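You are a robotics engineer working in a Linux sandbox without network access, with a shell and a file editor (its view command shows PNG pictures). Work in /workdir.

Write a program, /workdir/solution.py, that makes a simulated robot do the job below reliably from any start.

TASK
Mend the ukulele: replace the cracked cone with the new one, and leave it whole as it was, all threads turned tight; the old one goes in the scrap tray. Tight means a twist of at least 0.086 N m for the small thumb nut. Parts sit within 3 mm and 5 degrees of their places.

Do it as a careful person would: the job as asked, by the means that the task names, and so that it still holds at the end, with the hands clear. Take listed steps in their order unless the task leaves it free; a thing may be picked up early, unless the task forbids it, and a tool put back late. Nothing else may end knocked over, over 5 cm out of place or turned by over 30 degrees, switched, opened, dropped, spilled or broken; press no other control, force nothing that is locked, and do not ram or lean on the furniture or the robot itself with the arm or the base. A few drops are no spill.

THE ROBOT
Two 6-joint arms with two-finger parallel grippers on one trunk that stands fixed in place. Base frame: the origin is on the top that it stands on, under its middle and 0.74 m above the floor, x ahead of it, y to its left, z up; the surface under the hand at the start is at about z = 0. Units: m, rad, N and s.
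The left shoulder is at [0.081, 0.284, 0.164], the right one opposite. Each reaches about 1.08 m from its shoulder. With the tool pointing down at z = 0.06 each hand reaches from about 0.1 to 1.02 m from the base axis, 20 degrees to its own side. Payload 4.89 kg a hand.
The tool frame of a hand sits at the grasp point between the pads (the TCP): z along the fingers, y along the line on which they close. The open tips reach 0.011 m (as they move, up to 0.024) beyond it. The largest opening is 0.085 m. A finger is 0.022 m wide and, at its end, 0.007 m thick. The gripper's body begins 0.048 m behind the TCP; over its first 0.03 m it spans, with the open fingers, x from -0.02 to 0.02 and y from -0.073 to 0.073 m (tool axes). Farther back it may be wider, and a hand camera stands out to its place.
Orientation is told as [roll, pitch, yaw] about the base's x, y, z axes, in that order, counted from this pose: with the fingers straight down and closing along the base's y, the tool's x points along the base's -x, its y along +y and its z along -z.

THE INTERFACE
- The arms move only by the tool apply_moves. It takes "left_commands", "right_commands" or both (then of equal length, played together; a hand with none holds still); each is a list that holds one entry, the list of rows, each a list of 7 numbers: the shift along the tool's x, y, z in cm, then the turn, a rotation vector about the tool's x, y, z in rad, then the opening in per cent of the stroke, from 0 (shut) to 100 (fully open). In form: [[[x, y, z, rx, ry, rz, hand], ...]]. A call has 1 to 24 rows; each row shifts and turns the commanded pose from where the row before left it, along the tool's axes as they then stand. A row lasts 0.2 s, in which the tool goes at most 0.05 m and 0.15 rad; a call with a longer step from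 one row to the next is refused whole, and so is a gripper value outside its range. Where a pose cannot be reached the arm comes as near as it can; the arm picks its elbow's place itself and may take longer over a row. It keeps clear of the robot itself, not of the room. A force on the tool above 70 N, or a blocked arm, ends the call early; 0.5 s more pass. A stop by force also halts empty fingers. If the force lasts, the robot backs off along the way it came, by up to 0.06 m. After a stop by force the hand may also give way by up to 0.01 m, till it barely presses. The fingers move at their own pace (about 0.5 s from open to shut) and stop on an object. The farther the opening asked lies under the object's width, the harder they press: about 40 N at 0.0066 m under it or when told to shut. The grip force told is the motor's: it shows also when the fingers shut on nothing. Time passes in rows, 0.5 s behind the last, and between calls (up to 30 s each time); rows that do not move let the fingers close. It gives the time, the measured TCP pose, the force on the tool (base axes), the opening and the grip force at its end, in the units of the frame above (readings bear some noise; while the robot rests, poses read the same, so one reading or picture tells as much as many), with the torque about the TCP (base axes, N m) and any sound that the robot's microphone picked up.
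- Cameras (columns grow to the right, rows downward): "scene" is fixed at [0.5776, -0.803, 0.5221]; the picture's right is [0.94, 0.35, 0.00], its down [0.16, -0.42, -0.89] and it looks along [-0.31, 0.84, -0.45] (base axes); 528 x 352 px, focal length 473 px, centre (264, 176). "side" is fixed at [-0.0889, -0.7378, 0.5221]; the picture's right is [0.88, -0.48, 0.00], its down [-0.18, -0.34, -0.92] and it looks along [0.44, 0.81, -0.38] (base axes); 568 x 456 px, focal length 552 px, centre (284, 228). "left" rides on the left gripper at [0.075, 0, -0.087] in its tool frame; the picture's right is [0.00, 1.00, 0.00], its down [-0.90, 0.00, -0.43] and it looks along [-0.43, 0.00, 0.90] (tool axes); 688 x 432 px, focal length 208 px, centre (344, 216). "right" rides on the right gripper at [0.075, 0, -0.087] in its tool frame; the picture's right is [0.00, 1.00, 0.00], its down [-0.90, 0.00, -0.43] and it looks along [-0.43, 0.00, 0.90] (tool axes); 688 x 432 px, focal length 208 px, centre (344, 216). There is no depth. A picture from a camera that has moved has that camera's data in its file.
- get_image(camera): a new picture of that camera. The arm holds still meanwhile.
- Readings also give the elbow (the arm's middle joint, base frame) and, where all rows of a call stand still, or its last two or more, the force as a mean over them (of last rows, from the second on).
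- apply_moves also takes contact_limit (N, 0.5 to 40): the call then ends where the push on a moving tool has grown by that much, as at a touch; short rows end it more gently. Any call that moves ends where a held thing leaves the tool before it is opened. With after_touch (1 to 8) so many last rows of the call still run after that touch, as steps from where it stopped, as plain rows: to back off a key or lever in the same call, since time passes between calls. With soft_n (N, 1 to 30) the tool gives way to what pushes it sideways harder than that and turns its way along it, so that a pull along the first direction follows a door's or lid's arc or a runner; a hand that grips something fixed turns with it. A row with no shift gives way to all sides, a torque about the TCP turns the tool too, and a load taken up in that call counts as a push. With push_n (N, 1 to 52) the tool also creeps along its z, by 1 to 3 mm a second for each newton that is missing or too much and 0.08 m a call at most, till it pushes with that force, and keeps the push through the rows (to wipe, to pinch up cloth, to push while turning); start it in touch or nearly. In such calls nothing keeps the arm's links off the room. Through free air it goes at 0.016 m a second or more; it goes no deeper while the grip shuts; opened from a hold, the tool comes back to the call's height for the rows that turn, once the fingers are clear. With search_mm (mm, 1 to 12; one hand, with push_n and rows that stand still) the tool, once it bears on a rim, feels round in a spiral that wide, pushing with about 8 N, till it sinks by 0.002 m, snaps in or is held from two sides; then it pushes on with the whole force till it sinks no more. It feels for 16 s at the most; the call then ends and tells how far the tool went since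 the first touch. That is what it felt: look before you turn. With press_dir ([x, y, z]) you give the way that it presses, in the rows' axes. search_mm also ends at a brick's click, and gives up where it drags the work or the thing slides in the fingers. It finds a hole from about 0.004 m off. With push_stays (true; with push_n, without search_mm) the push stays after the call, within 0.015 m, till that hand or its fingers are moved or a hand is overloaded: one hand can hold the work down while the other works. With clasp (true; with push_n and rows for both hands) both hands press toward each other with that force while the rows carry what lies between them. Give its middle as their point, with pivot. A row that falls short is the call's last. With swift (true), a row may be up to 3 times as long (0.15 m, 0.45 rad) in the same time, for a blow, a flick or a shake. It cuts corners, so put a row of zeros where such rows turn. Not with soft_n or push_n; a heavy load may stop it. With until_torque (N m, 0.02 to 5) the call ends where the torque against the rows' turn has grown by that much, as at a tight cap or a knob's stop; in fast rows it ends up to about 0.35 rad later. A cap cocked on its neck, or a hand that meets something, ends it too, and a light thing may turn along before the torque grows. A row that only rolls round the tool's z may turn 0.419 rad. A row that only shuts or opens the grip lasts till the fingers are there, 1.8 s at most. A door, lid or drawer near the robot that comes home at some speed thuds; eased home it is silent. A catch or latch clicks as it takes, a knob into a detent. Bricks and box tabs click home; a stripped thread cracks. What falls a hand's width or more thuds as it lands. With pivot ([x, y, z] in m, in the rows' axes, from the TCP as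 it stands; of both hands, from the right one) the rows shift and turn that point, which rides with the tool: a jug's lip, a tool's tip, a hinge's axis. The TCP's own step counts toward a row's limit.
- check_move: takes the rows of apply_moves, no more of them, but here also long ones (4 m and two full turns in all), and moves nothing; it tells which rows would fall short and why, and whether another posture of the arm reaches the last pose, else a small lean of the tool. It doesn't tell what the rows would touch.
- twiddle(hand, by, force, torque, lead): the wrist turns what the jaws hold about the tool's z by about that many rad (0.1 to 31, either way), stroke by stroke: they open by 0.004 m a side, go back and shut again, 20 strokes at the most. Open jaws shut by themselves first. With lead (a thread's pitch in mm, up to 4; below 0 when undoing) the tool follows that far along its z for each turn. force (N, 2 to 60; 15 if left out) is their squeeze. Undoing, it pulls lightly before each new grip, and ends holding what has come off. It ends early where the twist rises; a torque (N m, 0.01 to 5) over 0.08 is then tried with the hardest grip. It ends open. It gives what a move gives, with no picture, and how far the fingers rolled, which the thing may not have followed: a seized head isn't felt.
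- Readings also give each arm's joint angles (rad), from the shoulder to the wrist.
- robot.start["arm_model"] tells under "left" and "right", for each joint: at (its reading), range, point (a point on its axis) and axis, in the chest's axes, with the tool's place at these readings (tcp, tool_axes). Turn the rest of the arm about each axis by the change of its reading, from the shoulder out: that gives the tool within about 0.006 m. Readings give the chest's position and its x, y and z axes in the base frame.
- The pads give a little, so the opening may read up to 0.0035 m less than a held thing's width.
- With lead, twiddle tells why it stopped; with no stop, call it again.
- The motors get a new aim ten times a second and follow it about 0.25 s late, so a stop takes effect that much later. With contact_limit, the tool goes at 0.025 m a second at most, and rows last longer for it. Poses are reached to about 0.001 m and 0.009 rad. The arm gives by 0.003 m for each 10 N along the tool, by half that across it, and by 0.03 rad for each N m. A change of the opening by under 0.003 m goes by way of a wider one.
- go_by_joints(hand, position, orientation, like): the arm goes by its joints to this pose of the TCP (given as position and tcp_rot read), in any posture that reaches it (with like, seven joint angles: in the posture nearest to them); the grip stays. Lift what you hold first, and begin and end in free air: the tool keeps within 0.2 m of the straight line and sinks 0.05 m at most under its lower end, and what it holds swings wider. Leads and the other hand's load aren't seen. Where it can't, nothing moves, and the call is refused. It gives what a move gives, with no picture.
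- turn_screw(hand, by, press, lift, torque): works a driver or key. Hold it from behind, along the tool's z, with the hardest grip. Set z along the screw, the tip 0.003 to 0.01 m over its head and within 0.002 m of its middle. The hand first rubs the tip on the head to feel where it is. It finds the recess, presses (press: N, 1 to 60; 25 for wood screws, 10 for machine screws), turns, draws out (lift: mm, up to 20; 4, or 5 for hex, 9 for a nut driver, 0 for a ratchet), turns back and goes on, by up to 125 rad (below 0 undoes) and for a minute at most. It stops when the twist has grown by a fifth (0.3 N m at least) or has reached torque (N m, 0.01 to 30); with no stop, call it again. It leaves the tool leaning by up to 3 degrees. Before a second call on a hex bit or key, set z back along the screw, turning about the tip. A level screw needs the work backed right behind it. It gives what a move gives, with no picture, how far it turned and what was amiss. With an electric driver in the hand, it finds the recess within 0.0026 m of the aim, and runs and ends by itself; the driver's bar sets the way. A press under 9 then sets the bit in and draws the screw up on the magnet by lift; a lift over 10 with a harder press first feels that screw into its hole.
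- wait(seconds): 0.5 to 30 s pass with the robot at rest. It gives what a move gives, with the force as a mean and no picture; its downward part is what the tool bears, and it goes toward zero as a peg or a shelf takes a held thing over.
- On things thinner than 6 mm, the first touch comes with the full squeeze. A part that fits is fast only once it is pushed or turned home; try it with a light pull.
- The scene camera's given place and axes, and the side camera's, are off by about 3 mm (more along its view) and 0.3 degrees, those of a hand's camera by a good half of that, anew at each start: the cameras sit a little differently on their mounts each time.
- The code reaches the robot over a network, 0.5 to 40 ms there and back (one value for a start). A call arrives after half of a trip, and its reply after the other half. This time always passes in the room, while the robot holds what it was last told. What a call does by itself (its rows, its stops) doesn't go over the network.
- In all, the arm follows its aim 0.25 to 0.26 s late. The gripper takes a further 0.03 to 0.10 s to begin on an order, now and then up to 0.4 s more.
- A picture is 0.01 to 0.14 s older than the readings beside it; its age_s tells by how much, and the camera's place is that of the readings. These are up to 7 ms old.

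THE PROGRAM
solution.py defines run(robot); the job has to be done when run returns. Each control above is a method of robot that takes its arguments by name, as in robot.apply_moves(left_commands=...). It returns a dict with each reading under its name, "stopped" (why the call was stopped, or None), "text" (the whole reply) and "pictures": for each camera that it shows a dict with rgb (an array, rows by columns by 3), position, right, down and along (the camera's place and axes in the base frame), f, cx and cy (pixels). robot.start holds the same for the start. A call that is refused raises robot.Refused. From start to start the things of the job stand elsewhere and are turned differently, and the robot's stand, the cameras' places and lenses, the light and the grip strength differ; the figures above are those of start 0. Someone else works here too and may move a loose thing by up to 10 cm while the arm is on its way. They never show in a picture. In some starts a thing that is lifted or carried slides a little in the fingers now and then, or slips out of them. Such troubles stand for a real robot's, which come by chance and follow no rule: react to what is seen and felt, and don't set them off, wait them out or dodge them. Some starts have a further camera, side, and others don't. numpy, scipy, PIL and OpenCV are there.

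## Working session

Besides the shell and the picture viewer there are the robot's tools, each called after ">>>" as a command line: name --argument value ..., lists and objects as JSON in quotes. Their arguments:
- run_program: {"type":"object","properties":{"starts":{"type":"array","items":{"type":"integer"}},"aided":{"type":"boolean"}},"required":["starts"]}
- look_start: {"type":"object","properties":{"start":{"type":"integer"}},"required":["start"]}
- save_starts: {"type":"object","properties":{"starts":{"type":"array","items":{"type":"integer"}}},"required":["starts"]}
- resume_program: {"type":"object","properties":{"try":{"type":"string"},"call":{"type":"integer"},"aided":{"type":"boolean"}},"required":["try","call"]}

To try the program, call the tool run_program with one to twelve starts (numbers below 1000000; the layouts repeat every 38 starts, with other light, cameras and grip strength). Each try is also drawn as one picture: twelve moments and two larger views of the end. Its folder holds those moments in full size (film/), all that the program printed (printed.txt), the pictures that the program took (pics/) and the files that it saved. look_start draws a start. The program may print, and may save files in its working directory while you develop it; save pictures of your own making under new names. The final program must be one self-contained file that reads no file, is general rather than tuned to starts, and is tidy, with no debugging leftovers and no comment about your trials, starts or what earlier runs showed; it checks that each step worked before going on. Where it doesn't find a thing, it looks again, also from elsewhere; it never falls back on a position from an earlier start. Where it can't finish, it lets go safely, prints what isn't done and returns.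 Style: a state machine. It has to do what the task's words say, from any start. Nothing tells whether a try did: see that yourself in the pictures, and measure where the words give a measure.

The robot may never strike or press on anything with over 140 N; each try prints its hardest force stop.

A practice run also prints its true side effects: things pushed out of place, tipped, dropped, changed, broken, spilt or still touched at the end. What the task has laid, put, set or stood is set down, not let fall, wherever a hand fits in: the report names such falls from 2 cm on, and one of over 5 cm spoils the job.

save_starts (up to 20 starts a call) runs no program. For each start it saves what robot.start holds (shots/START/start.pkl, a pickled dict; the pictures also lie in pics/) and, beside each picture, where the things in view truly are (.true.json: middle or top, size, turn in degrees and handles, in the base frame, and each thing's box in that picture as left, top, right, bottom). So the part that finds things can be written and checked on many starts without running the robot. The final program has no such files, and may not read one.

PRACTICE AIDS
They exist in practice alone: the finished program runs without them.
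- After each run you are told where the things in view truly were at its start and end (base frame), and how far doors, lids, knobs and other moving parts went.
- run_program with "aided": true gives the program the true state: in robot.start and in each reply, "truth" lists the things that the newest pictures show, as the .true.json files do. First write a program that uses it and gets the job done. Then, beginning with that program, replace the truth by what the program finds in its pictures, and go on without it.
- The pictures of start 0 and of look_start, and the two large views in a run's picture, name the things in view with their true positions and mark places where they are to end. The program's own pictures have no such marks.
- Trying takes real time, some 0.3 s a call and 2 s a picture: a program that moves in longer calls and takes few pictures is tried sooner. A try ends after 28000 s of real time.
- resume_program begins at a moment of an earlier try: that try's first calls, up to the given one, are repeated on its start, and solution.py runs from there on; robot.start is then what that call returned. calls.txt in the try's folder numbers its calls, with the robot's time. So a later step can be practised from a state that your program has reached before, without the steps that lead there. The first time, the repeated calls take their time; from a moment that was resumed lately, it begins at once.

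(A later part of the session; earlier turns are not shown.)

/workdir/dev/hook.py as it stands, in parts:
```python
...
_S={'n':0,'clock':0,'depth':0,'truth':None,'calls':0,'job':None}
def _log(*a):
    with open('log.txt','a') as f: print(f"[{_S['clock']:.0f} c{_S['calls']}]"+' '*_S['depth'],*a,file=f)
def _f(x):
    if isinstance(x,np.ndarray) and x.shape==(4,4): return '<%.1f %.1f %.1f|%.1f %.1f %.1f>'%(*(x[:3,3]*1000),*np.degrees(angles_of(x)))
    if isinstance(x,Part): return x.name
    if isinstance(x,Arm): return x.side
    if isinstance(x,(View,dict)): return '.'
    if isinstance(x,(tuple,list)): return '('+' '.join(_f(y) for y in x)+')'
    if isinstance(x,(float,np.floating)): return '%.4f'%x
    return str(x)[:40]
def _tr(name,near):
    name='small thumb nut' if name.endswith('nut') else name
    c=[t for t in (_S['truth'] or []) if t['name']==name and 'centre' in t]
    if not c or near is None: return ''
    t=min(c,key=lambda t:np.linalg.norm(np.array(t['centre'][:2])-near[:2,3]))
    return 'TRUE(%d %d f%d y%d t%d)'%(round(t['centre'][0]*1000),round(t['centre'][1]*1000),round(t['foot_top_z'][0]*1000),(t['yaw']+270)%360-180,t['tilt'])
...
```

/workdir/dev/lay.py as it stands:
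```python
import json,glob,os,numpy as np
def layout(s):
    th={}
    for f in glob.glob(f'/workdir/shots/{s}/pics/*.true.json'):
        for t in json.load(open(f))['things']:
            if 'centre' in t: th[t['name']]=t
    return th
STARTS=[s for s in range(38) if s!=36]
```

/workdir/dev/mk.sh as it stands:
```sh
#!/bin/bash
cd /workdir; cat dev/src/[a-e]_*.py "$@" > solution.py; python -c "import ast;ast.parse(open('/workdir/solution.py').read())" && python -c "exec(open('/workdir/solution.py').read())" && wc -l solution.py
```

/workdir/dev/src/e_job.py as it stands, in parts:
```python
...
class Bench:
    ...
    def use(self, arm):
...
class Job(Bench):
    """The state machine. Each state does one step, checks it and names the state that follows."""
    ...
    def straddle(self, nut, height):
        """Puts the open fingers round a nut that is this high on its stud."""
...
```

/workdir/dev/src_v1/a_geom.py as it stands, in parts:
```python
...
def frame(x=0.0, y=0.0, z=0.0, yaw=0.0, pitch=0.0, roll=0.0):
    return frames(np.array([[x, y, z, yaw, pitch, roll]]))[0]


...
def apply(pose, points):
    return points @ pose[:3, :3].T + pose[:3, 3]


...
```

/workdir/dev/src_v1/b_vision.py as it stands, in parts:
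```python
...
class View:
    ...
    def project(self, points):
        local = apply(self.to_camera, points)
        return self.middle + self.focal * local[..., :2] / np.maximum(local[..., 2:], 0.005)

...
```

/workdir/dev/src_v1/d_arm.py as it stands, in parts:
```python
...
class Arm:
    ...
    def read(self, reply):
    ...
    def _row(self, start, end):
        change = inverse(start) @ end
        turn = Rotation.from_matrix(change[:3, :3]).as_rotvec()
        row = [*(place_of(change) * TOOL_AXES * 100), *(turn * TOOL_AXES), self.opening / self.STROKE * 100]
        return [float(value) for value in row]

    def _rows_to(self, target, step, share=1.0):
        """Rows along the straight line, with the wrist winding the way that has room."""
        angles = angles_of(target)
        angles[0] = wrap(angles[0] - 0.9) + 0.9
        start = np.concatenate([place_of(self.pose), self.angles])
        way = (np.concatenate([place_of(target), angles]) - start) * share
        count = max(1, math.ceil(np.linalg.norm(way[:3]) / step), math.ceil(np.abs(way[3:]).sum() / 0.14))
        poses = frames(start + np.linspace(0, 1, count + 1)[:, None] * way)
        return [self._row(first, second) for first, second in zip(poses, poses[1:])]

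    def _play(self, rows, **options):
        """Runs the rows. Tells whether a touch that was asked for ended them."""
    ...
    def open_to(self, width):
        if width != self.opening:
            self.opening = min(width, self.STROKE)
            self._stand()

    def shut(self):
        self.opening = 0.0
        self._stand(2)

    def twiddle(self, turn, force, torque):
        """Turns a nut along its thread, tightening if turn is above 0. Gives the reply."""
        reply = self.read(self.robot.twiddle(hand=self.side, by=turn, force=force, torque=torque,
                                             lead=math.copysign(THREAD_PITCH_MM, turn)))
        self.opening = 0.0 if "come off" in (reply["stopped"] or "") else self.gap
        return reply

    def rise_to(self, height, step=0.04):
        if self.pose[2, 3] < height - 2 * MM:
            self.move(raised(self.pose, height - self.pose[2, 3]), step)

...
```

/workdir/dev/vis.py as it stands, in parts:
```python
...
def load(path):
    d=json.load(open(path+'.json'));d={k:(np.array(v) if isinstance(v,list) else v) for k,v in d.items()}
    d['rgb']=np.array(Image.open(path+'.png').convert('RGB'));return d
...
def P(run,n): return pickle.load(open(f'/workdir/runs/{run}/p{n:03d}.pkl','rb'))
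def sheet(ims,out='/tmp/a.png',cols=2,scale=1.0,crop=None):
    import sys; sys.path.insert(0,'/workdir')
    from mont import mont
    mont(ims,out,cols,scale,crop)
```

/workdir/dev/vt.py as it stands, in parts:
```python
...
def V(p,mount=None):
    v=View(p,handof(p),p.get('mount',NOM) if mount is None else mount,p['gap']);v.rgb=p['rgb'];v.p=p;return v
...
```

```bash
cd /workdir; sed -n '/c470\]/,/c486\]/p' runs/011_start1/log.txt | cut -c1-170 | tail -22; grep -n -E '^(479|48[0-4]) ' runs/011_start1/calls.txt | cut -c1-250; head -3 runs/011_start1/calls.txt | cut -c1-300; python - <<'E'
import pickle
st=pickle.load(open('/workdir/shots/3/start.pkl','rb'))
print(st['arm_model']['left']['range'])
E
grep -h 'twiddle' runs/011_start*/log.txt | awk '{print $4,$9,$10,$11}' | sed 's/<//; s/|/ /' | awk '{printf "%s:%s ", $1, $5}'; echo
```

```text
[1572 c643] pic 112 <355.1 117.8 135.6|0.1 -0.2 0.1>
[1572 c643]   see BODY <355.9 33.4 73.0|0.1 0.0 0.0> s0.86 
[1573 c644] settle <355.8 117.4 134.8|-0.0 0.0 0.0> 0.0007 -> None <356.0 117.7 134.6|-0.5 -0.1 0.1> F[0.2, 0.3, -0.1] gap30.1
[1575 c645] feel_to <355.8 117.4 114.8|-0.0 0.0 0.0> 5.0000 0.0030 -> False <356.2 117.6 114.6|-0.1 0.3 0.1> F[-0.5, 0.4, 0.0] gap30.1
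[1580 c652] settle <355.8 117.4 114.8|-0.0 0.0 0.0> -> None <356.0 117.1 114.8|-0.1 0.2 0.1> F[-0.5, -0.7, 0.2] gap30.1
[1582 c653]  STOP the jaws are shut, and hold nothing
[1582 c653] twiddle 25 15 0.1300 -> . <355.4 117.5 117.0|-0.1 -0.3 0.2> F[-0.1, 0.1, 0.0] gap0.0 rolled 0.0 T[-0.03, -0.02, 0.0]
[1585 c657] pic 113 <356.2 117.4 135.0|-0.1 0.2 0.1>
[1585 c657]   see BODY <355.6 33.1 73.0|0.1 0.0 0.0> s0.87 
[1586 c659] settle <355.4 117.1 134.8|-0.0 0.0 0.0> 0.0007 -> None <355.2 116.5 134.7|0.4 0.2 0.2> F[0.3, 0.0, 0.0] gap30.1
[1588 c660] feel_to <355.4 117.1 114.8|-0.0 0.0 0.0> 5.0000 0.0030 -> False <355.7 117.4 114.5|-0.1 -0.2 -0.3> F[-0.2, -0.5, -0.8] gap30.1
[1589 c661] settle <355.4 117.1 114.8|-0.0 0.0 0.0> -> None <355.6 117.3 114.5|-0.1 -0.2 0.2> F[0.1, 0.7, -0.9] gap30.1
[1605 c662]  STOP the grip shut on nothing
[1605 c662] twiddle 25 15 0.1300 -> . <355.6 116.7 116.9|32.6 0.1 0.2> F[0.5, -0.2, 0.2] gap0.0 rolled 0.471 T[-0.01, -0.02, 0.01]
[1609 c667] pic 114 <355.7 117.5 135.0|0.2 0.2 0.1>
[1609 c667]   see BODY <355.4 33.5 73.0|0.2 0.0 0.0> s0.88 
[1609 c667] settle <355.1 117.5 134.8|-0.0 0.0 0.0> 0.0007 -> None <355.7 117.5 135.0|0.2 0.2 0.1> F[0.8, 0.9, 0.6] gap30.0
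[1611 c668] feel_to <355.1 117.5 114.8|-0.0 0.0 0.0> 5.0000 0.0030 -> False <355.7 116.8 115.0|0.2 -0.2 -0.2> F[-0.4, 0.6, 0.3] gap30.0
[1614 c672] settle <355.1 117.5 114.8|-0.0 0.0 0.0> -> None <355.4 117.7 114.9|-0.1 0.3 -0.2> F[-1.0, 0.0, 0.1] gap30.0
[1616 c673]  STOP the jaws are shut, and hold nothing
[1616 c673] twiddle 25 15 0.1300 -> . <355.1 117.8 116.9|-0.1 0.3 -0.2> F[0.0, -0.7, -0.3] gap0.0 rolled 0.0 T[-0.01, 0.01, -0.02]
[1616 c673] > recover
479:479 1066.7 s twiddle
480:480 1067.9 s apply_moves
481:481 1073.3 s apply_moves
482:482 1077.4 s apply_moves
483:483 1078.3 s apply_moves
484:484 1079.0 s apply_moves
1 0.8 s apply_moves
2 1.9 s apply_moves
3 5.2 s apply_moves
[[-2.96706, 2.96706], [-1.65806, 1.95477], [0.0, 0.0], [0.03491, 2.86234], [-1.15192, 4.76475], [-2.96706, 2.96706], [-3.05433, 3.05433]]
-25:110.1 -25:110.0 -25:110.1 -25:109.4 -25:109.1 -25:109.0 -25:100.1 -25:100.0 -25:99.7 20:149.3 25:-127.6 20:160.2 25:-131.0 25:-8.3 20:169.6 25:-19.6 -25:120.1 -25:119.9 -25:119.9 -25:109.6 -25:109.7 -25:109.7 -25:99.6 -25:99.8 -25:99.6 20:159.5 25:-131.6 25:-9.4 20:-66.8 25:-74.0 20:179.9 25:179.6 25:0.1 25:-0.1 25:32.6 25:-0.1 -25:119.9 -25:120.0 -25:120.0 -25:109.7 -25:109.4 -25:109.2 -25:99.7 -25:99.7 -25:99.7 20:159.7 25:-131.4 25:-9.7 20:169.5 25:-129.3 25:-7.3 20:179.2 25:179.3 25:22.1 -25:109.1 -25:109.1 -25:108.7 -25:110.2 -25:110.9 -25:110.9 -25:99.4 -25:98.9 -25:98.6 -25:119.6 -25:119.1 -25:119.2 -25:110.1 -25:109.6 -25:109.4 -25:99.8 -25:99.7 -25:99.7 20:159.7 25:-128.2 20:170.1 25:169.7 25:-5.9 20:-69.5 25:179.7 25:-43.3 -25:120.1 -25:119.7 -25:119.5 -25:109.9 -25:109.9 -25:109.8 -25:100.0 -25:99.7 -25:99.8 20:-66.0 25:-95.3 20:169.5 25:-131.0 25:-9.1 20:-180.0 25:179.5 25:-6.4 25:0.1 25:-0.2 25:-0.1 -25:109.8 -25:109.5 -25:109.4 -25:109.5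 -25:109.5 -25:109.2 -25:100.1 -25:100.4 -25:100.3 -25:119.8 -25:119.7 -25:140.0 -25:109.3 -25:119.6 -25:109.5 -25:99.7 -25:99.7 -25:99.6 20:159.8 25:-128.9 25:-8.1 20:-66.5 25:-91.4 20:179.8 25:179.2 25:-0.3 25:-0.3 25:-28.5 -25:109.6 -25:109.9 -25:110.1 -25:109.9 -25:109.9 -25:109.7 -25:100.2 -25:100.3 -25:99.8 -25:109.8 -25:109.4 -25:109.2 -25:110.0 -25:110.0 -25:109.9 -25:100.1 -25:100.4 -25:100.4 20:149.4 25:-114.7 20:-66.6 25:-88.3 20:170.2 25:-17.8 
```

```bash
cd /workdir; sed -n '/c296\]/,/c345\]/p' runs/011_start2/log.txt | grep -v 'see BODY'| cut -c1-170 | head -70; echo; sed -n '/c345\]/,/c370\]/p' runs/011_start4/log.txt | grep -v 'see BODY'| cut -c1-190
```

```text
[842 c296]  shut -> None <71.6 176.9 43.5|90.2 -0.1 -0.1> F[-0.1, -1.0, 2.4] gap38.6
[842 c297]   pic 60 <71.6 176.9 43.5|90.2 -0.1 -0.1>
[842 c297]     see NEW_CONE <71.6 177.2 0.0|-0.1 0.0 0.0> s0.84 TRUE(72 178 f0 y-76 t0)
[842 c297]  take new cone <71.8 177.1 0.0|-0.1 0.0 0.0> -> None <0.2 0.0 -43.5|0.0 0.1 0.1>
[842 c297] > seat
[842 c297]  > carry <306.3 -18.4 45.0|0.3 0.0 0.0> 0.0310
[844 c298]      ~ <72.1 177.3 48.0|90.2 0.0 0.0> TRUE(72 178 f48 y-76 t0) gap38.6
[845 c299]       ~ <72.3 177.2 48.0|90.2 0.0 0.0> TRUE(72 177 f48 y-76 t0) gap38.6
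[845 c300]    pic 61 <72.3 176.9 91.5|90.2 -0.1 -0.1>
[845 c300]      see NEW_CONE <72.3 177.2 47.8|90.2 0.0 0.0> s0.81 TRUE(72 177 f48 y-76 t0)
[845 c300]   check_hold -> False <0.2 0.0 -43.5|0.0 0.1 0.1>
[849 c301]      ~ <306.1 210.9 47.4|89.7 -0.0 0.1> TRUE(306 211 f47 y-76 t0) gap38.6
[850 c302]      ~ <306.1 212.6 98.8|90.2 0.0 0.0> TRUE(306 213 f99 y-76 t0) gap38.6
[853 c303]      ~ <305.6 -19.3 101.7|90.2 0.2 -0.0> TRUE(306 -19 f101 y-76 t0) gap38.6
[854 c304]       ~ <305.5 -19.4 101.6|90.2 0.2 -0.0> TRUE(305 -19 f101 y-76 t0) gap38.6
[854 c305]    pic 62 <305.5 -19.5 145.1|90.2 0.1 -0.1>
[854 c305]      see NEW_CONE <305.5 -19.5 101.8|90.2 -0.8 -0.0> s0.74 TRUE(305 -19 f101 y-76 t0)
[854 c305]   check_hold -> False <0.2 0.0 -43.5|0.0 0.1 0.1>
[856 c306]       ~ <307.0 -18.4 75.0|89.7 -0.2 0.1> TRUE(307 -18 f74 y-76 t0) gap38.6
[856 c306]   feel_to <306.2 -18.7 119.5|90.0 -0.1 -0.1> 4.0000 0.0050 -> False <307.0 -18.8 118.5|89.7 -0.3 0.0> F[-0.2, -0.3, -0.3] gap38.6
[856 c307]  pic 63 <307.0 -18.8 118.5|89.7 -0.3 0.0>
[856 c307]     see NEW_CONE <307.0 -18.7 74.9|89.7 -0.4 0.1> s0.57 TRUE(307 -18 f74 y-76 t0)
[856 c307]  check_hold . -> False <0.2 0.0 -43.5|0.0 0.1 0.1>
[857 c308]      ~ <306.6 -18.3 76.1|89.7 -0.2 0.1> TRUE(307 -18 f76 y-76 t0) gap38.6
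[857 c308]  settle <306.6 -18.8 119.5|90.0 -0.1 -0.1> -> None <306.6 -18.7 119.6|89.7 -0.3 0.0> F[-0.4, 0.4, -1.2] gap38.6
[862 c309]       ~ <306.8 -18.3 51.5|90.2 -0.2 0.1> TRUE(307 -18 f51 y-76 t0) gap38.6
[864 c310]       ~ <306.4 -18.0 45.0|90.2 -0.2 0.1> TRUE(306 -18 f45 y-76 t0) gap38.6
[864 c310]   feel_to <306.6 -18.8 80.5|90.0 -0.1 -0.1> -> True <306.4 -18.4 88.5|90.2 -0.3 0.0> F[-0.6, -0.5, 0.0] gap38.6
[864 c310]  lower <306.7 -18.6 45.0|0.4 0.0 0.0> -> 0.0000 <0.2 0.0 -43.5|0.0 0.1 0.1>
[864 c310] > let_go
[865 c311]     ~ <306.4 -18.0 45.0|90.2 -0.2 0.1> TRUE(306 -18 f45 y-76 t0) gap53.7
[869 c316]  pic 64 <307.4 -18.2 139.8|90.2 0.2 -0.1>
[869 c316]    see NEW_CONE <306.5 -18.1 45.0|0.4 0.0 0.0> s0.45 TRUE(306 -18 f45 y-76 t0)
[869 c316] sits new cone -> False 
[869 c316] > recover
[870 c317] ===== rebuild
[870 c317] > use left
[883 c323] > pick new cone
[883 c323]  > find new cone
[886 c326]   pic 65 <304.3 -20.2 137.5|-0.1 0.1 -0.1>
[886 c326]     see NEW_CONE <306.3 -17.8 45.0|0.3 0.0 0.0> s0.25 TRUE(306 -18 f45 y-76 t0)
[890 c331]   pic 66 <379.8 19.8 349.9|-0.0 25.2 -0.1>
[890 c331]     see NEW_CONE <306.5 -17.7 73.0|90.2 0.0 0.0> s0.84 TRUE(306 -18 f45 y-76 t0)
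[890 c331]     see NEW_CONE <583.4 51.0 0.0|90.2 0.0 0.0> s0.15 TRUE(306 -18 f45 y-76 t0)
[890 c331]     see NEW_CONE <-18.9 -16.6 0.0|90.2 0.0 0.0> s0.25 TRUE(306 -18 f45 y-76 t0)
[890 c331]     see NEW_CONE <377.0 245.3 0.0|90.2 0.0 0.0> s0.38 TRUE(306 -18 f45 y-76 t0)
[895 c336]   pic 67 <306.6 -18.4 166.0|0.3 -0.4 -0.2>
[895 c336]     see NEW_CONE <305.6 -18.3 73.0|90.2 0.0 0.0> s0.65 TRUE(306 -18 f45 y-76 t0)
[898 c338]  feel_to <305.6 -18.3 132.6|-0.0 0.0 0.0> 6.0000 0.0050 -> False <304.2 -18.0 134.2|-0.1 0.0 -0.1> F[-0.2, 0.7, -0.3] gap56.4
[898 c339]  pic 68 <304.2 -18.0 134.2|-0.1 0.0 -0.1>
[898 c339]    see NEW_CONE <304.8 -18.2 73.0|90.2 0.0 0.0> s0.70 TRUE(306 -18 f45 y-76 t0)
[898 c339]  settle <304.8 -18.2 132.6|-0.0 0.0 0.0> 0.0007 -> None <304.2 -18.0 134.2|-0.1 0.0 -0.1> F[-0.2, 0.7, -0.3] gap56.4
[900 c340]  feel_to <304.8 -18.2 116.6|-0.0 0.0 0.0> 5.0000 0.0030 -> False <303.9 -18.6 116.7|-0.1 0.1 0.2> F[0.1, -0.6, 0.1] gap56.4
[900 c341]  settle <304.8 -18.2 116.6|-0.0 0.0 0.0> 0.0005 -> None <304.6 -18.3 116.5|-0.1 0.1 0.2> F[-0.6, 0.1, 0.8] gap56.4
[902 c342]  shut -> None <304.6 -18.4 116.5|-0.1 0.1 0.2> F[0.1, -0.7, 0.5] gap0.0
[902 c342]  !! TROUBLE pick the fingers missed the new cone
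[902 c342] > recover
[904 c344] ===== rebuild
[904 c344] > use left
[904 c344] > pick new cone
[904 c344]  > find new cone
[906 c347]   pic 69 <306.4 -18.7 139.1|-0.1 0.1 -0.3>
[906 c347]     see NEW_CONE <305.8 -17.5 45.0|0.3 0.0 0.0> s0.28 TRUE(306 -18 f45 y-76 t0)
[911 c352]   pic 70 <380.6 20.0 349.9|0.5 25.0 0.3>
[911 c352]     see NEW_CONE <306.5 -17.6 73.0|90.2 0.0 0.0> s0.84 TRUE(306 -18 f45 y-76 t0)
[911 c352]     see NEW_CONE <583.5 51.4 0.0|90.2 0.0 0.0> s0.18 TRUE(306 -18 f45 y-76 t0)
[911 c352]     see NEW_CONE <-19.0 -16.7 0.0|90.2 0.0 0.0> s0.26 TRUE(306 -18 f45 y-76 t0)
[911 c352]     see NEW_CONE <377.3 245.3 0.0|90.2 0.0 0.0> s0.39 TRUE(306 -18 f45 y-76 t0)
[915 c357]   pic 71 <307.1 -17.0 166.6|-0.2 -0.3 -0.1>
[915 c357]     see NEW_CONE <305.8 -18.7 73.0|90.2 0.0 0.0> s0.57 TRUE(306 -18 f45 y-76 t0)
```

```bash
cd /workdir; grep -E ' c(47[89]|48[0-9]|50[2-9])\]' runs/011_start1/log.txt | cut -c1-170 ; sed -n '479,486p;502,508p' runs/011_start1/calls.txt;  grep -E ' c(35[0-9]|36[0-9])\]' runs/011_start4/log.txt | grep -v BODY| cut -c1-190
```

```text
[1007 c478]       ~ <289.6 -20.2 79.4|-0.2 0.1 -0.1> TRUE(290 -20 f79 y1 t0) gap18.1
[1007 c478]   feel_to <289.7 -20.8 99.1|0.0 0.1 0.2> -> True <289.4 -20.2 107.5|-0.2 0.2 0.2> F[-1.9, 2.2, 1.0] gap18.1
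[1007 c478]  lower <290.0 -20.7 79.0|0.1 0.0 0.0> -> 0.0004 <0.3 -0.1 -28.1|-0.0 -0.1 -0.2>
[1067 c479] twiddle 20 15 0.1300 -> . <289.7 -19.5 104.5|159.5 0.8 0.0> F[-1.0, 0.1, -0.3] gap27.6 rolled 19.199 T[0.01, 0.01, 0.0]
[1077 c482] > recover
[1079 c484] ===== screw
[1085 c489] pic 91 <289.6 -21.3 124.8|-0.1 -0.2 0.3>
[1085 c489]   see BODY <355.9 31.9 73.0|0.1 0.0 0.0> s0.86 
[1163 c502]  STOP the twist at the wrist rose to the torque asked for
[1163 c502] twiddle 25 15 0.1300 -> . <289.4 -19.1 102.7|-131.6 0.4 0.2> F[-0.5, 0.7, 0.4] gap27.6 rolled 18.343 T[0.0, -0.03, 0.0]
[1170 c504] > recover
[1172 c506] ===== screw
479 1066.7 s twiddle
480 1067.9 s apply_moves
481 1073.3 s apply_moves
482 1077.4 s apply_moves
483 1078.3 s apply_moves
484 1079.0 s apply_moves
485 1080.0 s apply_moves
486 1083.9 s apply_moves
502 1162.7 s twiddle
503 1168.0 s apply_moves
504 1170.4 s apply_moves
505 1171.3 s apply_moves
506 1172.2 s apply_moves
507 1173.1 s apply_moves
508 1177.0 s apply_moves
[904 c353] > pick biscuit bridge
[904 c353]  > find biscuit bridge
[909 c358]   pic 65 <300.9 -167.3 142.0|0.4 0.1 -0.1>
[909 c358]     see BISCUIT <299.0 -168.0 73.0|0.8 0.0 0.0> s0.94 TRUE(299 -168 f73 y1 t0)
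[911 c360]  feel_to <299.0 -168.0 127.3|0.8 0.0 0.0> 6.0000 0.0050 -> False <299.4 -167.6 127.5|0.9 -0.3 0.0> F[0.1, 0.2, -0.7] gap19.6
[911 c361]  pic 66 <299.4 -167.6 127.5|0.9 -0.3 0.0>
[911 c361]    see BISCUIT <298.9 -168.0 73.0|0.9 0.0 0.0> s0.89 TRUE(299 -168 f73 y1 t0)
[911 c361]  settle <298.9 -168.0 127.3|0.9 0.0 0.0> 0.0007 -> None <299.4 -167.6 127.5|0.9 -0.3 0.0> F[0.1, 0.2, -0.7] gap19.6
[913 c362]  feel_to <298.9 -168.0 111.3|0.9 0.0 0.0> 5.0000 0.0030 -> True <299.7 -167.0 111.7|0.8 0.3 0.0> F[0.0, 0.0, 0.6] gap19.6
[916 c366]  settle <298.9 -168.0 111.3|0.9 0.0 0.0> 0.0005 -> None <299.2 -168.2 111.6|1.3 -0.1 -0.1> F[0.0, -0.5, 2.5] gap19.6
[917 c367]   STOP stopped in row 1 (left hand): the force on the tool passed its limit at 70 N (the readings are from after the stop); the commanded pose is now the measured one
[917 c367]   !! TROUBLE shut the arm was stopped on its way
[917 c367] > recover
[919 c369] ===== rebuild
[919 c369] > use left
[919 c369] > pick biscuit bridge
[919 c369]  > find biscuit bridge
```

View /workdir/runs/011_start1/film.png

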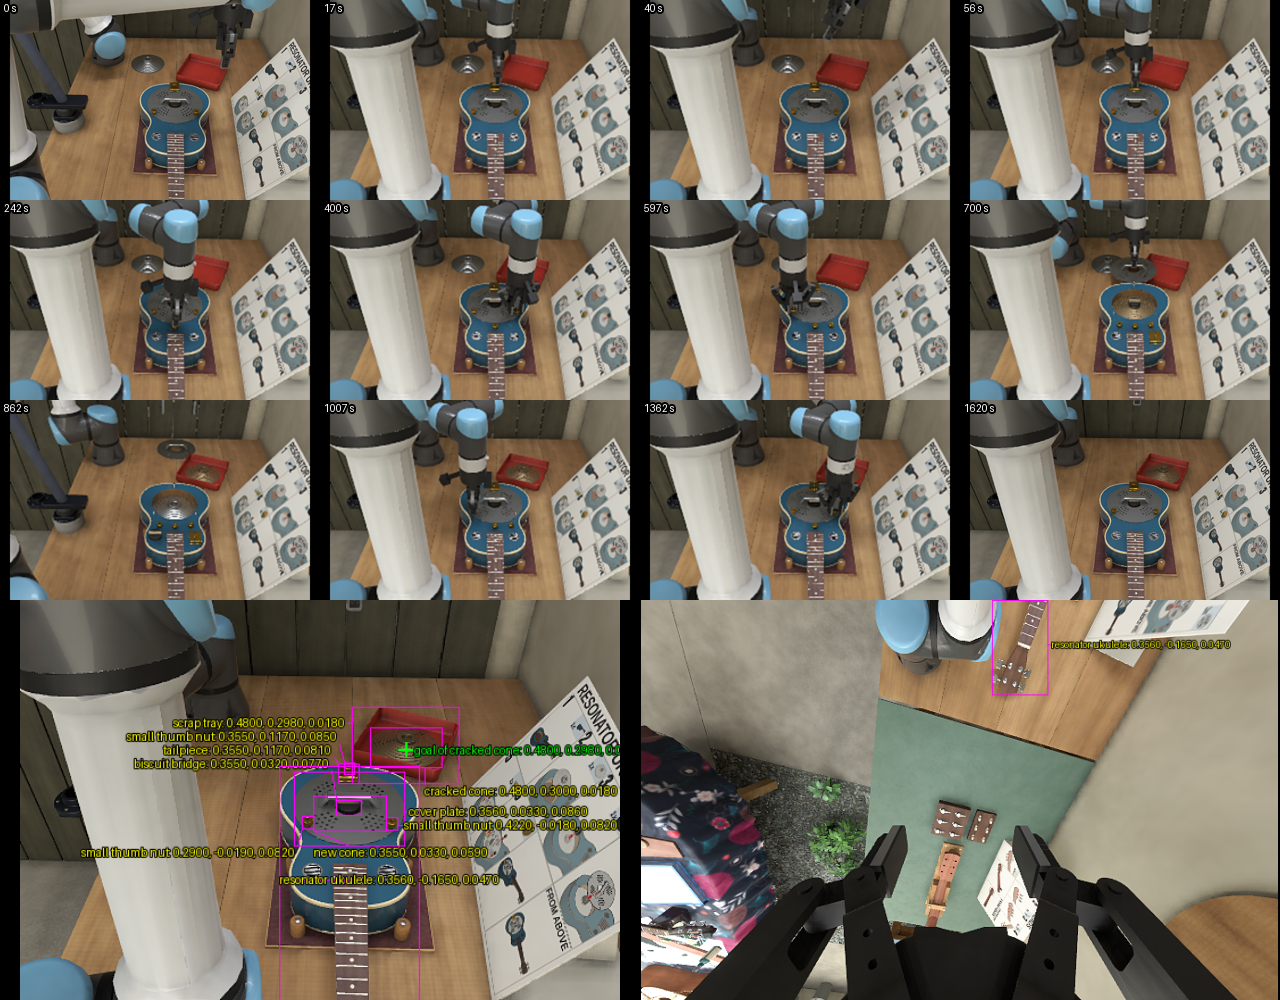

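```bash
cd /workdir; grep -A14 'left the fingers' runs/011_start6/log.txt | grep -E 'pic|BISC' | head; grep -A40 'left the fingers' runs/011_start8/log.txt | grep -E 'pic|TAILP' | head -24|cut -c1-120; cat > /tmp/t1.py <<'E'
exec(open('/workdir/dev/vt.py').read())
import os
ims=[]
def crop(run,n,name,r=0.05):
    p=P(run,n);v=V(p);t=[t for t in p['truth'] if t['name']==name][0];c=np.array(t['centre']);uv=v.project(c)
    d=np.linalg.norm(apply(v.to_camera,c));h=r*208/d
    box=[int(uv[0]-h),int(uv[1]-h),int(uv[0]+h),int(uv[1]+h)]
    print(run,n,t)
    return np.array(Image.fromarray(p['rgb']).crop(box).resize((330,330),Image.BICUBIC))
for run,n,name in eval(sys.argv[1]): ims.append(crop(run,n,name))
sheet(ims,cols=3)
E
```

```text
[734 c214] > pick biscuit bridge
[738 c218]   pic 43 <303.8 -17.4 137.2|0.5 0.2 0.2>
[738 c218]     see BISCUIT <295.8 -10.4 66.0|-9.7 0.0 0.0> s0.28 TRUE(289 -77 f42 y52 t71)
[743 c223]   pic 44 <380.2 20.5 350.5|-0.1 25.1 -0.1>
[743 c223]     see BISCUIT <291.9 -69.6 73.0|18.5 0.0 0.0> s0.62 TRUE(289 -77 f42 y52 t71)
[743 c223]     see BISCUIT <-63.2 17.7 0.0|59.2 0.0 0.0> s0.25 TRUE(289 -77 f42 y52 t71)
[748 c228]   pic 45 <292.1 -69.2 143.6|18.5 -0.2 0.0>
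[748 c228]     see BISCUIT <288.9 -71.6 73.0|29.4 0.0 0.0> s0.27 TRUE(289 -77 f42 y52 t71)
[754 c233]   pic 46 <361.3 300.1 349.4|0.2 25.2 0.1>
[982 c430] > pick tailpiece
[986 c435]   pic 84 <364.9 -182.5 130.2|-90.2 -0.1 -0.1>
[986 c435]     see TAILPIECE <355.7 -156.9 73.0|-3.9 0.0 0.0> s0.24 TRUE(357 -138 f73 y-1 t27)
[993 c440]   pic 85 <379.8 17.7 352.1|0.1 24.7 0.2>
[993 c440]     see TAILPIECE <357.0 -137.1 73.0|-4.1 0.0 0.0> s0.56 TRUE(357 -138 f73 y-1 t27)
[993 c440]     see TAILPIECE <370.5 -149.8 73.0|-117.0 0.0 0.0> s0.31 TRUE(357 -138 f73 y-1 t27)
[993 c440]     see TAILPIECE <250.9 -113.3 73.0|-134.0 0.0 0.0> s0.12 TRUE(357 -138 f73 y-1 t27)
[993 c440]     see TAILPIECE <360.6 -116.9 73.0|167.8 0.0 0.0> s0.31 TRUE(357 -138 f73 y-1 t27)
[993 c440]     see TAILPIECE <284.7 -143.9 73.0|135.5 0.0 0.0> s0.16 TRUE(357 -138 f73 y-1 t27)
[1000 c445]   pic 86 <356.4 -151.5 129.9|-94.1 -0.1 0.1>
[1000 c445]     see TAILPIECE <358.2 -132.1 73.0|-3.8 0.0 0.0> s0.40 TRUE(357 -138 f73 y-1 t27)
[1007 c450]   pic 87 <360.5 299.0 352.6|0.1 25.5 0.2>
[1007 c450]     see TAILPIECE <358.3 -130.3 73.0|-1.7 0.0 0.0> s0.28 TRUE(357 -138 f73 y-1 t27)
[1007 c450]     see TAILPIECE <285.8 -149.1 73.0|140.5 0.0 0.0> s0.24 TRUE(357 -138 f73 y-1 t27)
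[1007 c450]     see TAILPIECE <250.9 -120.5 73.0|-132.1 0.0 0.0> s0.16 TRUE(357 -138 f73 y-1 t27)
[1007 c450]     see TAILPIECE <13.9 543.1 0.0|-123.0 0.0 0.0> s0.02 TRUE(357 -138 f73 y-1 t27)
[1007 c450]     see TAILPIECE <407.5 535.1 0.0|123.8 0.0 0.0> s0.08 TRUE(357 -138 f73 y-1 t27)
[1010 c453]   pic 88 <520.7 299.8 349.4|0.0 24.9 0.1>
[1010 c453]     see TAILPIECE <360.0 -140.5 73.0|168.1 0.0 0.0> s0.38 TRUE(357 -138 f73 y-1 t27)
[1014 c456]   pic 89 <339.7 -159.3 352.6|0.1 25.5 -0.2>
[1014 c456]     see TAILPIECE <357.6 -134.9 73.0|-5.1 0.0 0.0> s0.92 TRUE(357 -138 f73 y-1 t27)
[1014 c456]     see TAILPIECE <361.8 -110.5 73.0|169.2 0.0 0.0> s0.23 TRUE(357 -138 f73 y-1 t27)
[1014 c456]     see TAILPIECE <356.1 -159.3 73.0|-3.2 0.0 0.0> s0.39 TRUE(357 -138 f73 y-1 t27)
[1021 c461]   pic 90 <356.6 -148.1 130.9|-94.9 0.3 0.4>
```

```bash
cd /workdir; python /tmp/t1.py "[('010_start3',72,'biscuit bridge'),('010_start3',73,'biscuit bridge'),('010_start3',71,'biscuit bridge'),('011_start6',43,'biscuit bridge'),('011_start6',44,'biscuit bridge'),('011_start6',45,'biscuit bridge'),('011_start8',84,'tailpiece'),('011_start8',85,'tailpiece'),('011_start8',86,'tailpiece')]" | sed -n '1p;4p;7p'
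```

```text
010_start3 72 {'name': 'biscuit bridge', 'centre': [0.302, -0.073, 0.064], 'size': [0.04, 0.04, 0.022], 'yaw': -12.0, 'tilt': 149, 'foot_top_z': [0.04, 0.089]}
011_start6 43 {'name': 'biscuit bridge', 'centre': [0.289, -0.077, 0.071], 'size': [0.04, 0.04, 0.022], 'yaw': -38.0, 'tilt': 71, 'foot_top_z': [0.042, 0.1]}
011_start8 84 {'name': 'tailpiece', 'centre': [0.357, -0.138, 0.09], 'size': [0.051, 0.034, 0.012], 'yaw': -91.0, 'tilt': 27, 'foot_top_z': [0.073, 0.107]}
```

View /tmp/a.png

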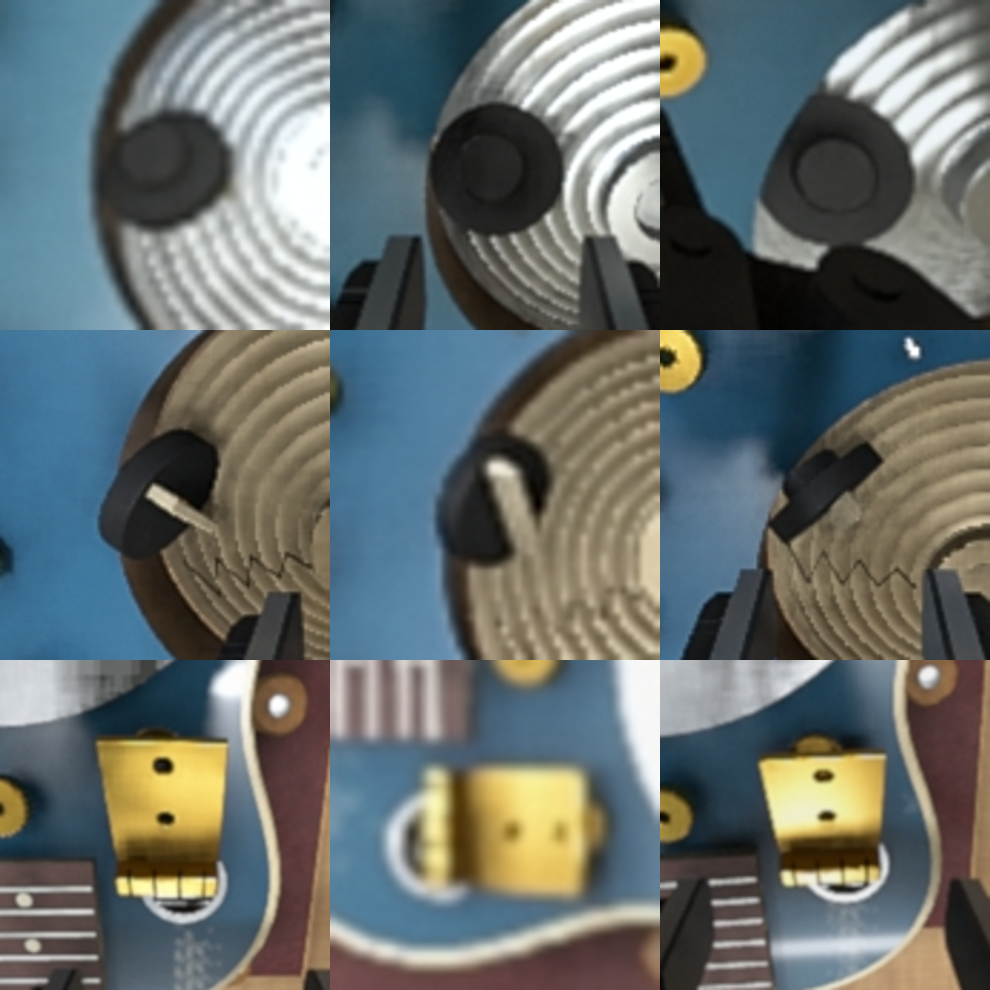

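```bash
cd /workdir; grep -E ' c(32[5-9]|33[0-3])\]' runs/011_start9/log.txt | cut -c1-150; ls runs/011_start9/film; cat > /tmp/t2.py <<'E'
exec(open('/workdir/dev/vt.py').read())
import re
L=open('/workdir/runs/011_start9/log.txt').read()
n=int(re.search(r'c332\]\s+pic (\d+)',L).group(1))
sheet([P('011_start9',n-3)['rgb'],P('011_start9',n)['rgb'],P('010_start3',60)['rgb'],P('010_start3',63)['rgb']],cols=2,scale=0.9)
E
python /tmp/t2.py
```

```text
[862 c326]  settle <90.9 272.7 59.6|90.0 0.0 0.0> 0.0007 -> None <90.5 272.8 59.7|90.4 0.4 0.2> F[1.1, -0.8, -0.3] gap55.8
[864 c327]  feel_to <90.9 272.7 43.6|90.0 0.0 0.0> 5.0000 0.0030 -> False <90.9 273.2 43.7|89.9 -0.1 0.1> F[-0.2, -0.1, 0.0] gap55.8
[864 c327]  settle <90.9 272.7 43.6|90.0 0.0 0.0> 0.0005 -> None <90.9 273.2 43.7|89.9 -0.1 0.1> F[-0.2, -0.1, 0.0] gap55.8
[865 c328]  shut -> None <91.1 272.2 44.1|89.9 0.0 -0.4> F[-0.2, -0.5, -0.1] gap39.6
[865 c329]   pic 65 <91.1 272.2 44.1|89.9 0.0 -0.4>
[865 c329]     see NEW_CONE <91.3 271.7 0.0|0.0 0.0 0.0> s0.97 TRUE(91 272 f0 y-56 t0)
[865 c329]  take new cone <90.9 272.7 0.0|0.0 0.0 0.0> -> None <-0.5 0.1 -44.1|-0.0 0.0 0.4>
[865 c329] > seat
[865 c329]  > carry <305.3 -18.7 45.0|0.3 0.0 0.0> 0.0310
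[867 c330]      ~ <91.7 272.7 48.0|89.9 0.0 0.0> TRUE(92 270 f21 y-56 t16) gap39.6
[868 c331]       ~ <91.7 272.6 47.9|89.9 0.0 0.0> TRUE(92 270 f21 y-56 t16) gap39.6
[868 c332]    pic 66 <91.5 273.1 92.0|89.9 0.0 -0.4>
[868 c332]      see NEW_CONE <91.7 266.4 50.5|89.8 16.6 -0.0> s0.65 TRUE(92 270 f21 y-56 t16)
[868 c332]   check_hold -> True <-6.7 0.1 -41.5|-0.0 16.6 0.4>
[871 c333]      ~ <304.5 211.1 48.1|89.9 -0.1 0.0> TRUE(305 211 f44 y-55 t2) gap39.6
00_0s.png
01_16s.png
02_40s.png
03_194s.png
04_248s.png
05_445s.png
06_623s.png
07_773s.png
08_908s.png
09_1062s.png
10_1405s.png
11_1604s.png
```

View /tmp/a.png

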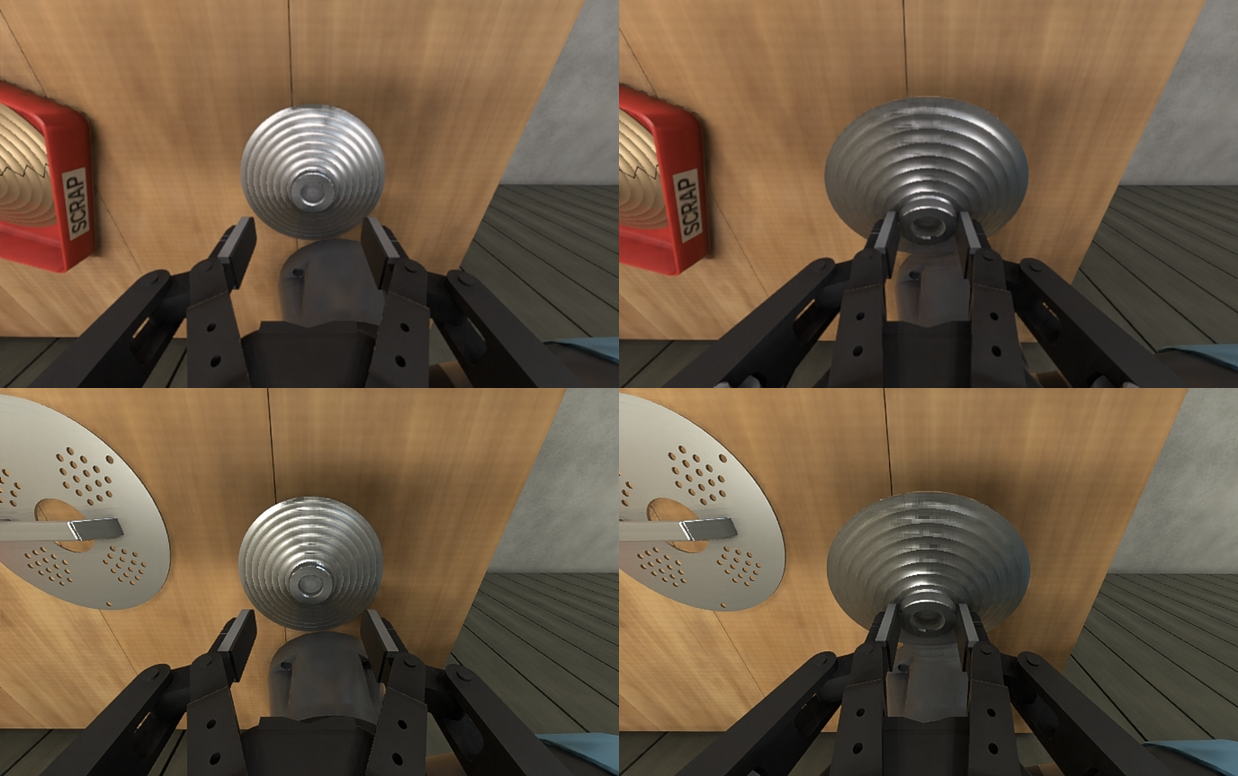

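```bash
cd /workdir; sed -i 's/angles\[0\] = wrap(angles\[0\] - 0.9) + 0.9/angles[0] = self.angles[0] + wrap(angles[0] - self.angles[0])/' dev/src/d_arm.py; cat > /tmp/x.py <<'E'

def _yaw(j,nut):
    return _tr('nut',j.body@nut.seat)
def run(robot):
  try:
    j=Job(robot);_S['job']=j;j.use(j.left);a=j.left
    def tq(n=3):
        t=[]
        for i in range(n):
            r=a.read(robot.wait(seconds=0.5));t.append(r['left_wrist_torque'][2])
        return t
    nut=j.nuts[1];j.straddle(nut,0);a.shut();_log('keys',list(a.reply));_log(a.reply['text'])
    _log('zero',tq(8),_yaw(j,nut))
    for k in range(14):
        a._play([a._row(a.pose,a.pose@frame(yaw=-0.05))]+[a._row(a.pose,a.pose)]*2)
        _log('T',k,_f(a.pose),a.reply['left_wrist_torque'],tq(),_yaw(j,nut),a.reply.get('sound'))
        if np.mean(np.abs(tq()))>0.2: break
    a.open_to(0.028);a.shut();_log('regrip',tq(),_yaw(j,nut))
    for k in range(12):
        a._play([a._row(a.pose,a.pose@frame(yaw=0.06))]+[a._row(a.pose,a.pose)]*2)
        _log('U',k,_f(a.pose),a.reply['left_wrist_torque'],tq(),_yaw(j,nut),a.reply.get('sound'))
    for t in (0.1,0.13,0.13,0.16):
        r=a.twiddle(6,15,t);_log('TW',t,_yaw(j,nut),r['text'][:500])
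    a.rise_to(0.15)
    nut=j.nuts[2];j.straddle(nut,0)
    for t in (0.13,0.17,0.22,0.3,0.4,0.55):
        r=a.twiddle(6,15,t);_log('TW',t,_yaw(j,nut),r['stopped'],r.get('sound'),[l for l in r['text'].split('\n') if 'sound' in l or 'crack' in l])
    a.rise_to(0.15)
  except Exception:
    _log(_tb.format_exc());print(_tb.format_exc()[-600:])
E
dev/mk.sh dev/hook.py /tmp/x.py
```

```text
1262 solution.py
```

>>> run_program --starts '[0]' --aided true

```text
start 0: the program ran to its end; ended at 410 s after 226 calls; force stops 0; side effects: none; picture: runs/012_start0/film.png
truly, at the start (base frame, m): new cone middle [0.253, 0.242, 0.014], turned 71.0 degrees; biscuit bridge middle [0.307, -0.02, 0.077], turned -90.0 degrees; cover plate middle [0.307, -0.02, 0.086], turned -90.0 degrees; tailpiece middle [0.307, 0.064, 0.081], turned -90.0 degrees; small thumb nut middle [0.307, 0.064, 0.086], turned -90.0 degrees; small thumb nut middle [0.373, -0.072, 0.083], turned -90.0 degrees; small thumb nut middle [0.241, -0.072, 0.083], turned -90.0 degrees; cracked cone middle [0.307, -0.02, 0.059], turned -90.0 degrees; scrap tray top [0.551, 0.222, 0.004], turned -78.0 degrees; leaflet middle [0.583, -0.13, 0.133], turned -84.0 degrees; scrap tray middle [0.551, 0.222, 0.018], turned -78.0 degrees; resonator ukulele middle [0.307, -0.218, 0.047], turned -90.0 degrees
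truly, at the end (base frame, m): new cone middle [0.253, 0.242, 0.014], turned 71.0 degrees; biscuit bridge middle [0.305, -0.018, 0.077], turned -90.0 degrees; cover plate middle [0.305, -0.018, 0.086], turned -90.0 degrees; tailpiece middle [0.304, 0.066, 0.081], turned -90.0 degrees; small thumb nut middle [0.304, 0.066, 0.086], turned -90.0 degrees; small thumb nut middle [0.371, -0.069, 0.082], turned -118.0 degrees; small thumb nut middle [0.239, -0.07, 0.082], turned -153.0 degrees; cracked cone middle [0.305, -0.018, 0.059], turned -90.0 degrees; scrap tray top [0.551, 0.222, 0.004], turned -78.0 degrees; resonator ukulele middle [0.306, -0.216, 0.047], turned -90.0 degrees; leaflet middle [0.583, -0.13, 0.133], turned -84.0 degrees; scrap tray middle [0.551, 0.222, 0.018], turned -78.0 degrees
```

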